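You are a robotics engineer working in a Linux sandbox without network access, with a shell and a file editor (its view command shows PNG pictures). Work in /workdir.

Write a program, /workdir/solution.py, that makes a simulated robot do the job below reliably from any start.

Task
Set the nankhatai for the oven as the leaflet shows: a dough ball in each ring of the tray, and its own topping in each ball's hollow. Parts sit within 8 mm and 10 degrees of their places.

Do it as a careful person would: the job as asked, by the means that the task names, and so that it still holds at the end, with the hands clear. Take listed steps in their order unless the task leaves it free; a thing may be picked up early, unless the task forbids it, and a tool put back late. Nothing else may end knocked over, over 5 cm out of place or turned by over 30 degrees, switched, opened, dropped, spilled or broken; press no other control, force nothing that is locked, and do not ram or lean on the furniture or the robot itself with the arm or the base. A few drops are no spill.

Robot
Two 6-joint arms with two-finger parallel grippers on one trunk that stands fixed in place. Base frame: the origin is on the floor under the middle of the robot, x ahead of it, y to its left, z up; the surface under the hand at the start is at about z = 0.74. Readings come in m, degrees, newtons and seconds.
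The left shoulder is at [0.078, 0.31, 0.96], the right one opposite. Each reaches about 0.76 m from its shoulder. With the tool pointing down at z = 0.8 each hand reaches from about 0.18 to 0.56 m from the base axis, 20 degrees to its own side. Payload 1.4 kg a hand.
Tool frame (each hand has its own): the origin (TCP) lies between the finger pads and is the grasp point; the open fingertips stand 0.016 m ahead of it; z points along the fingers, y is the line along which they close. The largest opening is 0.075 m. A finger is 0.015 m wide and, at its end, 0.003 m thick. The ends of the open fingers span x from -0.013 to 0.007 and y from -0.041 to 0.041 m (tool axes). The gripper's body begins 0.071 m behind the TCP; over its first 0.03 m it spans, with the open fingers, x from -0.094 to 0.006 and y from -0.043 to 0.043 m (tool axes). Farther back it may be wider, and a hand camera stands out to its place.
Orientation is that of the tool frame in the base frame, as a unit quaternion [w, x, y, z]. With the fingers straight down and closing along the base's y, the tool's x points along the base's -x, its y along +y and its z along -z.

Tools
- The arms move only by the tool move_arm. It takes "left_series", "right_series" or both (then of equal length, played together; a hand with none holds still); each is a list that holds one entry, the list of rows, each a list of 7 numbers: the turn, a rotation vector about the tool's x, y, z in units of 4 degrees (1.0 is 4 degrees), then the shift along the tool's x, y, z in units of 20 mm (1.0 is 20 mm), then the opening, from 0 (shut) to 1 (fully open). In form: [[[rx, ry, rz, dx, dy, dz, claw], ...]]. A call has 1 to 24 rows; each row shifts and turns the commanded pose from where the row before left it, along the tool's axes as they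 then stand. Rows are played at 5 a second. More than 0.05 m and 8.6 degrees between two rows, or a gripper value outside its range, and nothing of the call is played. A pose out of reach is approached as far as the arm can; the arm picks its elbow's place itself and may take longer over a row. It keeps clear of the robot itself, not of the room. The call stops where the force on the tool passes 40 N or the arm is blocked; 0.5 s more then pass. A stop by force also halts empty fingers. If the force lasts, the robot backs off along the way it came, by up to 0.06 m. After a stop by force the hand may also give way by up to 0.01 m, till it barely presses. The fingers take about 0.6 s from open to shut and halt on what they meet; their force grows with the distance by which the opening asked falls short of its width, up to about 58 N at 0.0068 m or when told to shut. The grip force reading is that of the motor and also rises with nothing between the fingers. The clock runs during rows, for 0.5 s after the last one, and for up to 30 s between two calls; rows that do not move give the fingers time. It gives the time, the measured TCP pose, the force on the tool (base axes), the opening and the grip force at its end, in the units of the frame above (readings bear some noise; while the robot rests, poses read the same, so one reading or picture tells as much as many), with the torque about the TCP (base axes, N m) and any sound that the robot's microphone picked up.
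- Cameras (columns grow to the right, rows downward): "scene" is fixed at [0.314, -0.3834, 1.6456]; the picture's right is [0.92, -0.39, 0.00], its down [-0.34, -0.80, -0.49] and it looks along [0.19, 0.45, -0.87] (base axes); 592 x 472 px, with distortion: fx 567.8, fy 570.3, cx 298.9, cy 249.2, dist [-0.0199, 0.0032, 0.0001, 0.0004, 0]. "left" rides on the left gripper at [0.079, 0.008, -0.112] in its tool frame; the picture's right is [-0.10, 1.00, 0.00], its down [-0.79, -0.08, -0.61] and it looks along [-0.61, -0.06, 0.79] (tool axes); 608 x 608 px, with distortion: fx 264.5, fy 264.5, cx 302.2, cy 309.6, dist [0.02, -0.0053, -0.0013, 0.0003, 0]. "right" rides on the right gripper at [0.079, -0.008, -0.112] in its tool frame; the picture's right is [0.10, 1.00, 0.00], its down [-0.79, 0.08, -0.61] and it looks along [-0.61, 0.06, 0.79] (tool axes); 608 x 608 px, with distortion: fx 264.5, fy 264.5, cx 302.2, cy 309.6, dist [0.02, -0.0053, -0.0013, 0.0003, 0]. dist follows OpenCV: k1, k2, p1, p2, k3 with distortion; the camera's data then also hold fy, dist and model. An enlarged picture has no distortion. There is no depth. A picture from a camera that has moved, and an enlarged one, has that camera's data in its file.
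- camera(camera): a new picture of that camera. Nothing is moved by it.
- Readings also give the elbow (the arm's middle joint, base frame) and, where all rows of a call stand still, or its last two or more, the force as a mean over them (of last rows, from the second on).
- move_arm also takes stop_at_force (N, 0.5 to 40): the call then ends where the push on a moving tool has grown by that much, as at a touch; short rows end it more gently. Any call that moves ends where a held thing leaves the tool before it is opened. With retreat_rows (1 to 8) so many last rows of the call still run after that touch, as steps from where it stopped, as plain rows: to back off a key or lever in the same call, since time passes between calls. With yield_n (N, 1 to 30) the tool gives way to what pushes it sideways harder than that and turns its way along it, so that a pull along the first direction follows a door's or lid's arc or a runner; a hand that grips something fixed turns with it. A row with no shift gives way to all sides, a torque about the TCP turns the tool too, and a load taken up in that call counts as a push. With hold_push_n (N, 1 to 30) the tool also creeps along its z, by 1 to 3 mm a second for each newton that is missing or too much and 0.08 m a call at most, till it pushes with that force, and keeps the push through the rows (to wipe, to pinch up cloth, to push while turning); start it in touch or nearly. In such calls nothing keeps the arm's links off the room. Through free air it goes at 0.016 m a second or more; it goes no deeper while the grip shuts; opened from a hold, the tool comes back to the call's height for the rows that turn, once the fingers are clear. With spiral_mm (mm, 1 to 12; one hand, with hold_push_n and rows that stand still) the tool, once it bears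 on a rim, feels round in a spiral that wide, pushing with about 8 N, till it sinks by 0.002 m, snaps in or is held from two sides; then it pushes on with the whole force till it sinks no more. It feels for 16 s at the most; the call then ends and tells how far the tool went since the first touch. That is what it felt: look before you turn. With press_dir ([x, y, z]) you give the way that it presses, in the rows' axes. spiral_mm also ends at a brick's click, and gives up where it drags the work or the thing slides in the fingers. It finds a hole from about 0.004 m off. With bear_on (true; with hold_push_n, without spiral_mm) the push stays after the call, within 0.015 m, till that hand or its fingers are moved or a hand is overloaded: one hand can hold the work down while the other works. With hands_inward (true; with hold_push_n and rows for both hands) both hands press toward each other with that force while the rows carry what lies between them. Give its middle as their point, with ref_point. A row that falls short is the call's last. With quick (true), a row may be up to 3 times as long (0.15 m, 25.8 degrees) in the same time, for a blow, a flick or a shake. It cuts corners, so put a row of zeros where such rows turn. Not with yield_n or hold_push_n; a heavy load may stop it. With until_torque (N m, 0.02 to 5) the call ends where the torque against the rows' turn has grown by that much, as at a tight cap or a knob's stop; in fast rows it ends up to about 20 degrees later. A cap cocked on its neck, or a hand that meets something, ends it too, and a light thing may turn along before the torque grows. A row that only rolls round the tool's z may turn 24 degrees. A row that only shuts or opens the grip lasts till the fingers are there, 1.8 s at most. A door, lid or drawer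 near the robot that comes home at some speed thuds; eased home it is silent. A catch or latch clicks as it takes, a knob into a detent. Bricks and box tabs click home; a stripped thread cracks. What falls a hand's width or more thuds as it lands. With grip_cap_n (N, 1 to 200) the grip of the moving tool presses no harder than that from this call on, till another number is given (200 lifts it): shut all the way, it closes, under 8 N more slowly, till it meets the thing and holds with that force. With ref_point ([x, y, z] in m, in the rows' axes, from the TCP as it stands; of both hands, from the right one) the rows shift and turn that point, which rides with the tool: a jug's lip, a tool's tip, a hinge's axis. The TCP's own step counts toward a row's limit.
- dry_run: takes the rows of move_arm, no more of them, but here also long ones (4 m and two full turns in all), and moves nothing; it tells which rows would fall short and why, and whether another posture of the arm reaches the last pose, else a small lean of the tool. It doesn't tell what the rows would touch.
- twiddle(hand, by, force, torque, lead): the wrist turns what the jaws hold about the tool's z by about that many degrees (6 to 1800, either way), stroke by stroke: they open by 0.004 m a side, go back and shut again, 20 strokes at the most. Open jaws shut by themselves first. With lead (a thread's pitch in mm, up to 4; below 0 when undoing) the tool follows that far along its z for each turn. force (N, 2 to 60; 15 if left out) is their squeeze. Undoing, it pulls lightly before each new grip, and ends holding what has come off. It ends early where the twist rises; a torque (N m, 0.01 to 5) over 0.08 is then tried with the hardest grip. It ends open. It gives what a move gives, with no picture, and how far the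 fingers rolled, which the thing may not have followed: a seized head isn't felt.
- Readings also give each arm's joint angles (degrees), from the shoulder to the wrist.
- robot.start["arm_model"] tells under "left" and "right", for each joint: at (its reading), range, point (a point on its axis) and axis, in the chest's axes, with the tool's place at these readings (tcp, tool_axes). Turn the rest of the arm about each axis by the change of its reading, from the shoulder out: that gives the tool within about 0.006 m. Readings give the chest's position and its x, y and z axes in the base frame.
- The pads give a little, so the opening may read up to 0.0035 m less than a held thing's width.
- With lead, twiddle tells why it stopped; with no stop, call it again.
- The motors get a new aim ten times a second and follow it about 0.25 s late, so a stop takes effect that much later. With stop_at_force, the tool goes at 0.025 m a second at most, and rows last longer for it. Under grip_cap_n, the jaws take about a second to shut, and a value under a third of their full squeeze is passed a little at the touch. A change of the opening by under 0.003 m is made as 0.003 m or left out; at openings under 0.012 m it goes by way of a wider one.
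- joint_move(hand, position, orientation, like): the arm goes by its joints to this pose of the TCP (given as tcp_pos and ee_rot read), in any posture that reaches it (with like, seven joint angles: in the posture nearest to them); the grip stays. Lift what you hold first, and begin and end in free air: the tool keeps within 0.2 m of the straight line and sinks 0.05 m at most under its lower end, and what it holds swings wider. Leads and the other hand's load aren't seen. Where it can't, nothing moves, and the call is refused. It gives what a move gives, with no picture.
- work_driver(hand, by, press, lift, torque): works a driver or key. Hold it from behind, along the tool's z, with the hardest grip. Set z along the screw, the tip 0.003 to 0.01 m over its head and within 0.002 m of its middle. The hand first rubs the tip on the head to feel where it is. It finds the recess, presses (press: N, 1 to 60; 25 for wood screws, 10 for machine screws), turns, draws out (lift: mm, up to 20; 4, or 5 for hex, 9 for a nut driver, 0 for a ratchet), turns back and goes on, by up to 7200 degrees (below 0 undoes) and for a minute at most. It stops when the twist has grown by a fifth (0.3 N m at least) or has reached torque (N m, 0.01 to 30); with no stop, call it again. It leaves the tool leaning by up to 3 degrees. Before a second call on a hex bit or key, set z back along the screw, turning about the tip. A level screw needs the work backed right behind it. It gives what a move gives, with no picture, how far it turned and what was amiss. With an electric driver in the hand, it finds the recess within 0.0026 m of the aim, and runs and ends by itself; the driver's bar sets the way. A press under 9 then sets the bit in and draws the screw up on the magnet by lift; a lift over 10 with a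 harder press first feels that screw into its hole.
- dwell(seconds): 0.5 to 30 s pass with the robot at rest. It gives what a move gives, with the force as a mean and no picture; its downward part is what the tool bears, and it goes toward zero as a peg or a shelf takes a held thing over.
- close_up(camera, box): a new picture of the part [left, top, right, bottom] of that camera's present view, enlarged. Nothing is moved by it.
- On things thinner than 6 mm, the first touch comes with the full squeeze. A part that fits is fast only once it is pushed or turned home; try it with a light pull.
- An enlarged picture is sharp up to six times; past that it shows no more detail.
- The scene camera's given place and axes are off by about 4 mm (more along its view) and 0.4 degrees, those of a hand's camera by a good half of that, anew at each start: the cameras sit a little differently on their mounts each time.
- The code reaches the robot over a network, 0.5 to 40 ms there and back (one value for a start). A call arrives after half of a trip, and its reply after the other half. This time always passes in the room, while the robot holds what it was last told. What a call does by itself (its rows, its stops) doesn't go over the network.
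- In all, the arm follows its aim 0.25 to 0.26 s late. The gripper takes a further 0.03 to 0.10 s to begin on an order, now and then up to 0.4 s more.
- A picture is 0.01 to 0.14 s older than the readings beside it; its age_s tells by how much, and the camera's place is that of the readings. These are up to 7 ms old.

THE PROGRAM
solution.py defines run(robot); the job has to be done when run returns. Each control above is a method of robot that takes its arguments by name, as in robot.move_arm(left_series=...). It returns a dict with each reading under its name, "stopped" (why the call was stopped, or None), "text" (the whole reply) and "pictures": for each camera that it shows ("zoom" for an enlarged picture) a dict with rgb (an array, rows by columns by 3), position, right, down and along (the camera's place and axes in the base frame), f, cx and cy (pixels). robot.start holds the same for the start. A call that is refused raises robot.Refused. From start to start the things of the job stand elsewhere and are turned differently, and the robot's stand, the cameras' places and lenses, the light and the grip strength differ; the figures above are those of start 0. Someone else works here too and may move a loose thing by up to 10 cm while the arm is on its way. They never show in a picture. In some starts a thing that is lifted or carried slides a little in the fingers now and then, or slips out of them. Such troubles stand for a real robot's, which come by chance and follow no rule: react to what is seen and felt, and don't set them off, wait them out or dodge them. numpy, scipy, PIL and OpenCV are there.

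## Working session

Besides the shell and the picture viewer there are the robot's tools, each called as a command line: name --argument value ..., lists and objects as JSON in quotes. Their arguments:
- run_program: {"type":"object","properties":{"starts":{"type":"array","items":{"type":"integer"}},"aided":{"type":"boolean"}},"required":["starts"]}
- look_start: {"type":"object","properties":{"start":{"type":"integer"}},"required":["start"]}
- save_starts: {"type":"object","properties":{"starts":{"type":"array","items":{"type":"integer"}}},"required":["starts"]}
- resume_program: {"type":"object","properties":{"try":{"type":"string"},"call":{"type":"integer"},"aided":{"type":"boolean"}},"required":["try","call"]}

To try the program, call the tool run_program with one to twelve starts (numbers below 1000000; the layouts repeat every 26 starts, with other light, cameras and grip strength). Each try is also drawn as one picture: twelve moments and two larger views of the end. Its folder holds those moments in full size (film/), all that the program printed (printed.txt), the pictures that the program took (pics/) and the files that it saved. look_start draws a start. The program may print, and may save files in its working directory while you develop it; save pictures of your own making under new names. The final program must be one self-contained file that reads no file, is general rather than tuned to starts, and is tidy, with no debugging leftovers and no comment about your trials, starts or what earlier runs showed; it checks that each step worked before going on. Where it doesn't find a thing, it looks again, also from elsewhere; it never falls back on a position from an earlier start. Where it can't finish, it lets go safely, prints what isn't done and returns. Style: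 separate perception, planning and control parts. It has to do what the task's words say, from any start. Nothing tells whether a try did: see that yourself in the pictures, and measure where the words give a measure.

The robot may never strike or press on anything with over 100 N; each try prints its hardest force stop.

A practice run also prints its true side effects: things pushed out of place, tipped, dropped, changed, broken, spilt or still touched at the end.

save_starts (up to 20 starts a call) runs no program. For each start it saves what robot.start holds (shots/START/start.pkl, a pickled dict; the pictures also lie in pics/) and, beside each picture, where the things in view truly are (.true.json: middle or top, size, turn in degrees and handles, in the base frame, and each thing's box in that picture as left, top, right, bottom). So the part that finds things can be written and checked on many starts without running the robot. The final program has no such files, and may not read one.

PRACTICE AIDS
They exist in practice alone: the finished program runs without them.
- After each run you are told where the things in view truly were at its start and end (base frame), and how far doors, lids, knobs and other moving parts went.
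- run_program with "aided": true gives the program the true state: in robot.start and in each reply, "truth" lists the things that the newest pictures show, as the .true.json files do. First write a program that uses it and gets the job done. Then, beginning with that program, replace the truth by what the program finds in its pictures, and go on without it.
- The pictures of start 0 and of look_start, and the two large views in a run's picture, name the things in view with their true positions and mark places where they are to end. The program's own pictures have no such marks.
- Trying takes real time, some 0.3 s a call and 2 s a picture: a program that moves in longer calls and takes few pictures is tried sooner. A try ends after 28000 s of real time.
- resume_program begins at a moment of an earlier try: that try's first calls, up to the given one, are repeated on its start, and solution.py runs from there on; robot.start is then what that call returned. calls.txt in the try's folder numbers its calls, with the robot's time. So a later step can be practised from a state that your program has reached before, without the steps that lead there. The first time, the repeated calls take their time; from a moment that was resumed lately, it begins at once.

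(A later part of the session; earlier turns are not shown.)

```bash
cd /workdir && cat src/h_job.py
```

```text
# ======================================================================================
# The job
# ======================================================================================

RESTS = {"left": frame(hand_rotation(35 * DEG, 0), [0.25, 0.45, 0.88]),
         "right": frame(hand_rotation(-5 * DEG, 0), [0.28, -0.32, 0.88])}
SURVEY_LINES = np.array([0.37, 0.21, 0.0, -0.2, -0.34, -0.48])      # to the left of the tray's middle
CALIBRATION_VIEWS = 10
SHORT_MOVE = 0.1        # over which a part is carried low, without a look from above
CLEAR_LEAD = 10         # of a fit that leaves no doubt about how a part lies
# What a part's pose in the fingers may be off by, along and about the tool's axes.
JUST_TAKEN = (MM * np.array([0.3, 1.5, 0.3]), DEG * np.array([2, 1, 2]))
UNCHANGED = (0.2 * MM, 0.3 * DEG)
SLID = (MM * np.array([4, 0.3, 4]), DEG * np.array([1, 20, 1]))


class Unfinished(Exception):
    """The job cannot go on."""


class TrayMoved(Exception):
    """The tray is no longer where it was measured."""


class Scout:
    """Moves the cameras about to find out where things are. One arm is out at a time; the other rests."""

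    def __init__(self, robot):
        self.robot = robot
        self.rng = np.random.default_rng(0)
        self.arms = {side: Arm(robot, side) for side in RESTS}
        self.out = set(RESTS)
        self.unknown_terrain = Terrain(CLUTTER_Z + 5 * MM)
        self.world = None

    def terrain(self):
        return self.world.terrain() if self.world else self.unknown_terrain

    def park(self, keep=None):
        for side in sorted(self.out - {keep}):
            if self.arms[side].travel(RESTS[side], self.terrain(), OPEN):
                self.out.discard(side)

    def arm(self, side):
        self.park(keep=side)
        self.out.add(side)
        return self.arms[side]

    def arm_near(self, point):
        return self.arm(min(self.arms, key=lambda side: length(point - self.arms[side].model.foot) - 0.08 * (side in self.out)))

    def look_over(self, arm, centre, radius, terrain):
        """Takes the camera to where it looks down on a patch of the table, if there is such a place."""
        loaded = len(arm.load) > 0
        pose = plan_overview(arm.model, arm.joints, centre, radius, terrain, self.rng, arm.opening if loaded else OPEN, arm.load)
        if pose is not None:
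            arm.travel(pose, terrain, None if loaded else OPEN)

    def locate_tray(self):
        """The tray's pose, from the scene camera or from a hand; the hands see it better once they are calibrated."""
        for side in ("left", "right", "left", "right", None) if self.world else (None, None, "left", "right"):
            if side:
                middle = self.world.tray[:3, 3] if self.world else np.array([0.52, 0.13, LINER_Z])
                self.look_over(self.arm(side), middle, 0.22, self.unknown_terrain)
                picture = self.arms[side].picture()
            else:
                self.park()
                picture = Picture(self.robot.camera(camera="scene")["pictures"]["scene"])
            tray = find_tray(picture)
            if tray is not None:
                return tray
        raise Unfinished("the tray was not found")

    def calibrate(self, arm, tray):
        """Measures the errors of an arm's readings, and its camera's colour cast, on the rings of the tray."""
        model, tints = arm.model, []
        for _ in range(2 * CALIBRATION_VIEWS):
            pose = plan_calibration_view(model, arm.joints, tray, self.unknown_terrain, self.rng)
            if pose is None:
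                continue
            arm.travel(pose, self.unknown_terrain, OPEN)
            picture = arm.picture()
            sighting = sight_camera(picture, tray)
            if sighting:
                model.learn(arm.joints, arm.play, *sighting)
                picture.pose, centres = sighting[0], apply(tray, RINGS)
                seen = in_sight(model.mount, apply(inverse(arm.pose), centres))
                tints += list(tint(picture.sample(centres[None])[0, seen]))
            if len(model.sightings) == CALIBRATION_VIEWS:
                arm.cast = np.median(tints, 0)
                return
        raise Unfinished(f"the {arm.side} camera did not see the tray's rings")

    def prepare(self):
        """Calibrates both arms on a tray that stays where it is meanwhile, and surveys the table."""
        tray = self.locate_tray()
        for _ in range(3):
            for side in self.arms:
                self.arms[side].model = ArmModel(side)
                self.calibrate(self.arm(side), tray)
            before, tray = tray, self.locate_tray()
            if is_same_tray(tray, before):
                return self.survey(before)
        raise Unfinished("the tray does not stay in its place")

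    def survey(self, tray, wide=False):
        """Looks over the tray and the boards beside it, or over all the table in reach, and maps what is there."""
        across = np.arange(0.66, -0.45, -0.13) if wide else np.maximum(tray[1, 3] + SURVEY_LINES, -0.42)
        ahead = np.array([0.3, 0.45, 0.6]) + self.rng.uniform(-0.03, 0.03) if wide else np.array([0.4, 0.61])
        views = []
        for number, y in enumerate(across):
            for x in ahead[::(-1) ** number]:
                centre = np.array([x, y, BOARD_Z])
                arm = self.arm_near(centre)
                self.look_over(arm, centre, 0.12, self.unknown_terrain)
                views.append(arm.view())
        world = self.world or World()
        world.arrange(tray, *map_table(views, tray))
        world.mirages.clear()
        world.observe(*views)
        self.world = world

    def glance(self, arm):
        """Takes in what a camera sees from where it is."""
        view = arm.view()
        tray = find_tray(view.picture, self.world.tray, 2.5)
        if tray is not None and not is_same_tray(tray, self.world.tray):
            raise TrayMoved
        self.world.observe(view)

    def follow_tray(self):
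        """Measures the tray anew. If it has moved, so may everything on it and next to it."""
        tray = self.locate_tray()
        if not is_same_tray(tray, self.world.tray):
            self.world.parts.clear()
            self.survey(tray)

    def look_closely(self, arm, part, earlier=()):
        """Takes the camera to where it sees a part well, from another side than the earlier ones. Whether it did."""
        pose = plan_close_look(arm.model, arm.joints, part, earlier, self.world, self.rng)
        return pose is not None and arm.travel(pose, self.terrain(), OPEN)

    def outline(self, arm, part, centre):
        """What can be trusted of the outline of a part that is expected at this place, or None."""
        outline = arm.outline(part.kind, centre)
        return outline and self.world.trim(outline, part)

    def inspect(self, part):
        """Measures a part from close by and from several sides. One that is not there is forgotten."""
        arm, outlines, ways, fit = self.arm_near(part.centre), [], [], None
        part.exact = False
        for _ in range(5):
            if not self.look_closely(arm, part, ways):
                continue
            ways.append(unit(arm.camera_pose[:3, 3] - part.centre))
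            outline = self.outline(arm, part, part.centre)
            if len(ways) == 1 or outline is None:
                self.glance(arm)
                if part not in self.world.parts:
                    return
            if outline is None:
                if len(ways) > 1 and not outlines:
                    break
                continue
            outlines.append(outline)
            if len(outlines) > 1:
                trial = fit_part(part.shape, outlines[-3:], part.pose)
                if trial.matches and not self.world.floats(part, trial.pose):
                    fit, eye = trial, outline.eye
                    if fit.lead > CLEAR_LEAD:
                        break
        if fit:
            self.world.record(part, fit.pose, eye)
        else:
            self.world.parts.remove(part)
            self.world.mirages.append(part)

    def remeasure(self, arm, part):
        """Where a measured part shows from the camera's present place; None if it is not as it was."""
        outline = self.outline(arm, part, part.centre)
        pose = outline and refit_part(part.shape, outline, part.pose, pose_doubt(1.5 * MM, 1.5 * DEG))
        if pose is None or length(pose[:3, 3] - part.centre) > 3.5 * MM or lies_differently(part.shape, pose, part.pose) > 6 * DEG:
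            return None
        return frame(part.pose[:3, :3], pose[:3, 3])

    def review(self):
        """Looks once more at every part on the tray, and measures anew whatever has changed."""
        for ring in range(len(RINGS)):
            centre = apply(self.world.tray, RINGS[ring])
            parts = [part for part in self.world.parts if length((part.centre - centre)[:2]) < RING_RADIUS]
            if parts:
                arm = self.arm_near(centre)
                self.look_closely(arm, max(parts, key=lambda part: part.centre[2]))
                self.glance(arm)
                for part in [part for part in parts if not part.exact or self.remeasure(arm, part) is None]:
                    if part in self.world.parts:
                        self.inspect(part)


class Transfer:
    """Carries out one move of a part, and checks each stage of it."""

    def __init__(self, scout, part, move):
        self.scout, self.world, self.part, self.move = scout, scout.world, part, move
        self.arm = scout.arm(move.side)
        self.source = None      # while the fingers are shut on the part: the tool's pose at which it was taken

    def run(self):
        """Whether the part was taken and set down. In any case the hand ends empty and clear of the table."""
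        try:
            return self.take() and self.deliver()
        finally:
            self.back_out()

    def take(self):
        """Shuts the fingers on the part, if that is still as it was measured."""
        arm, part, grasp, terrain = self.arm, self.part, self.move.grasp, self.world.terrain()
        hover = hover_over(part.pose @ grasp.holds, terrain, hand_points(grasp.openings))
        seen = self.scout.remeasure(arm, part) if arm.travel(hover, terrain, grasp.openings) else None
        part.exact = False
        bound = (1.5 if part.shape is BALL else 0.8) * MM
        if seen is None or not arm.settle(seen @ grasp.holds, max(bound, MM), bound, 1.2 * MM):
            return False
        if not self.pinch():
            return False
        self.source = arm.pose
        self.world.parts.remove(part)
        line = self.source[:3, 1]
        self.hold(shifted(seen, line * (line @ (self.source[:3, 3] - seen[:3, 3]))))
        self.measure_hold(JUST_TAKEN)
        return True

    def pinch(self):
        """Shuts the fingers no further than it takes to bear on the part. Whether they do; dough is too soft to tell."""
        arm, part, grasp = self.arm, self.part, self.move.grasp
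        squeeze = part.shape.squeeze * (1 - 0.4 * grasp.holds[2, 1] ** 2)       # flat faces give less
        for tighter in MM * np.arange(3) + MM * (part.shape is BALL and part.failures > 1):
            arm.set_opening(grasp.widths - squeeze - tighter)
            if part.shape is BALL or arm.grip_force > 0.5:
                return True
            arm.set_opening(grasp.openings)
        return False

    def hold(self, pose):
        self.move = replace(self.move, grasp=replace(self.move.grasp, holds=inverse(pose) @ self.arm.pose))
        self.arm.load = apply(inverse(self.move.grasp.holds), self.part.shape.dots)

    def held_pose(self):
        return self.arm.pose @ inverse(self.move.grasp.holds)

    def measure_hold(self, spreads=UNCHANGED):
        """Whether the part is in the fingers. Measures how it sits there: nearly as expected, or else slid."""
        arm, part, expected = self.arm, self.part, self.held_pose()
        outline = self.scout.outline(arm, part, expected[:3, 3])
        if outline and part.shape is not CHERRY:    # between the fingers its rim is too faint to be measured
            blurred = self.world.blends_in(part.kind, expected[:3, 3], outline.eye)
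            for trial in [spreads] if blurred else [spreads, SLID]:
                pose = refit_part(part.shape, outline, expected, pose_doubt(*trial, arm.pose[:3, :3]))
                if pose is not None:
                    self.hold(pose)
                    return True
        return arm.grip_force > 1.5 or bool(outline and outline.offset(expected[:3, 3]) < part.shape.radius / 2 + MM)

    def deliver(self):
        """Carries the part to its setting, sees that both are as expected, and lets go."""
        arm, world = self.arm, self.world
        for _ in range(4):
            arm.rise(world.terrain())
            if length(self.move.release[:3, 3] - arm.pose[:3, 3]) > SHORT_MOVE:
                self.scout.look_over(arm, self.move.setting[:3, 3], 0.06, world.terrain())
                if not self.check():
                    return False
            terrain = world.terrain()
            arm.travel(hover_over(self.move.release, terrain, hand_points(arm.opening, arm.load)), terrain)
            if not self.check():
                return False
            off = difference(arm.pose, self.move.release)
            if length(off[:2]) < 15 * MM and length(off[3:]) < 15 * DEG and self.set_down():
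                return True
        return False

    def check(self):
        """Looks at the table and the fingers and adapts the move to both. Whether it can go on."""
        self.scout.glance(self.arm)
        move = self.measure_hold() and adapt_move(self.arm.model, self.world, self.part, self.move, self.scout.rng)
        self.move = move or self.move
        return bool(move)

    def set_down(self):
        """Lowers the part the last of the way and lets go, if it gets to its setting."""
        sideways = 3 * MM if self.move.ring is None else 1.5 * MM if self.part.shape is BALL else MM
        arrived = self.arm.settle(self.move.release, sideways, 1.2 * MM, DROP)
        if arrived:
            self.let_go(self.held_pose())
        return arrived

    def let_go(self, pose):
        """Opens the fingers; the part is expected at this pose."""
        self.part.pose = pose
        self.world.parts.append(self.part)
        self.source, self.arm.load = None, NO_LOAD
        self.arm.set_opening(max(self.arm.opening, self.move.grasp.widths) + 2 * RELEASE_GAP)

    def back_out(self):
        """Puts a part that is still held back where it was, and lifts the open hand."""
        arm, terrain = self.arm, self.world.terrain()
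        if self.source is not None:
            arm.rise(terrain)
            held = self.measure_hold()
            arm.travel(hover_over(self.source, terrain, hand_points(arm.opening, arm.load)), terrain)
            if held and self.measure_hold():
                arm.settle(shifted(self.source, DROP * UP), 1.5 * MM, 1.2 * MM, DROP)
            self.let_go(self.part.pose)
        arm.rise(self.world.terrain())


class Twist(Transfer):
    """Turns a ball just clear of the liner, so that the nut on it stays put."""

    def deliver(self):
        self.move.release = shifted(self.move.setting @ self.move.grasp.holds, DROP * UP)
        return any(self.set_down() for _ in range(3))


class Job:
    def __init__(self, robot):
        self.scout = Scout(robot)

    @property
    def world(self):
        return self.scout.world

    def run(self):
        """Goes through the leaflet's steps and looks at the result, until nothing is missing or nothing more can be done."""
        self.scout.prepare()
        for _ in range(4):
            for _ in range(8):
                try:
                    for kind in ROWS:
                        self.fill_row(kind)
                    self.scout.review()
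                    break
                except TrayMoved:
                    self.scout.follow_tray()
            if not self.missing():
                return

    def missing(self):
        """How many parts of each kind are not in their places."""
        placed = Counter(part.kind for part in self.world.parts if self.world.ring_of(part) is not None) if self.world else Counter()
        return Counter(dict.fromkeys(ROWS, 3)) - placed

    def fill_row(self, kind):
        """Does one step of the leaflet."""
        world, searches = self.world, 0
        for part in world.parts:
            part.tries = 0
        for _ in range(60):
            places = world.open_places(kind)
            loose = [part for part in world.parts if part.kind == kind and part.tries < 9 and world.ring_of(part) is None]
            if not places or (not loose and searches == 2):
                return
            if not loose:
                self.scout.survey(world.tray, wide=searches > 0)
                searches += 1
                continue
            part = min(loose, key=lambda part: (part.tries // 5, not part.exact, -min(part.score, 0.9), part.centre[0]))
            if part.exact:
                self.advance(part, places)
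            else:
                self.scout.inspect(part)

    def advance(self, part, places):
        """Takes a part one move nearer to one of these places, or clears the way for that."""
        world, part.tries = self.world, part.tries + 1
        for rider in world.riders(part):    # it goes along, and is found again afterwards
            world.parts.remove(rider)
        blockers = {ring: world.crowding(part, place[:3, 3], 4 * MM) for ring, place in places.items()}
        free = {ring: place for ring, place in places.items() if not blockers[ring]}
        if not free:
            return self.clear_away(blockers[min(blockers)][0])
        move, ball = self.plan(plan_move, part, free), world.carrier(part)
        if ball and not part.shape.is_round and (move is None or move.ring is None or move.grasp.risks > 0.6):
            angle = wanted_twist(world.tray, ball, part)
            twist = self.plan(plan_twist, ball, part, angle) if angle else None
            if twist:
                return self.twist(ball, part, twist)
        move, neighbours = self.or_freeing(move, part), world.crowding(part, part.centre, 40 * MM)
        if move is None and neighbours and part.tries % 3 != 1:
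            return self.clear_away(neighbours[part.tries // 3 % len(neighbours)])
        return self.transfer(part, move)

    def or_freeing(self, move, part):
        """A planned move, or one that only frees the part if its grasp is doubtful and that one's is better."""
        doubt = move.grasp.risks + 0.3 * part.failures if move else np.inf
        freeing = self.plan(plan_freeing, part) if doubt > 0.9 else None
        return freeing if freeing and freeing.grasp.risks + STEP_RISK < doubt else move

    def plan(self, planner, *arguments):
        return planner([arm.model for arm in self.scout.arms.values()], self.world, *arguments, self.scout.rng)

    def transfer(self, part, move):
        """Makes a move, if there is one, and looks where the part then is."""
        part.failures = 0 if move and Transfer(self.scout, part, move).run() else part.failures + 1
        if part.failures in (2, 5):     # a board may have been pushed
            self.scout.survey(self.world.tray)
        if part in self.world.parts:
            self.scout.inspect(part)

    def twist(self, ball, nut, move):
        nut.exact = False
        Twist(self.scout, ball, move).run()
        for part in (ball, nut):
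            if part in self.world.parts:
                self.scout.inspect(part)

    def clear_away(self, part):
        """Sets a part that is in the way down on a free spot, once it has been seen from close by."""
        if part.exact:
            self.transfer(part, self.or_freeing(self.plan(plan_move, part, {}), part))
        else:
            self.scout.inspect(part)


def run(robot):
    job = Job(robot)
    try:
        job.run()
    except (Unfinished, robot.Refused) as reason:
        print(f"stopped early: {reason}")
    job.scout.park()
    missing = ", ".join(f"{count} {kind}" for kind, count in job.missing().items())
    print(f"not in place: {missing}" if missing else "all parts are in place")
```

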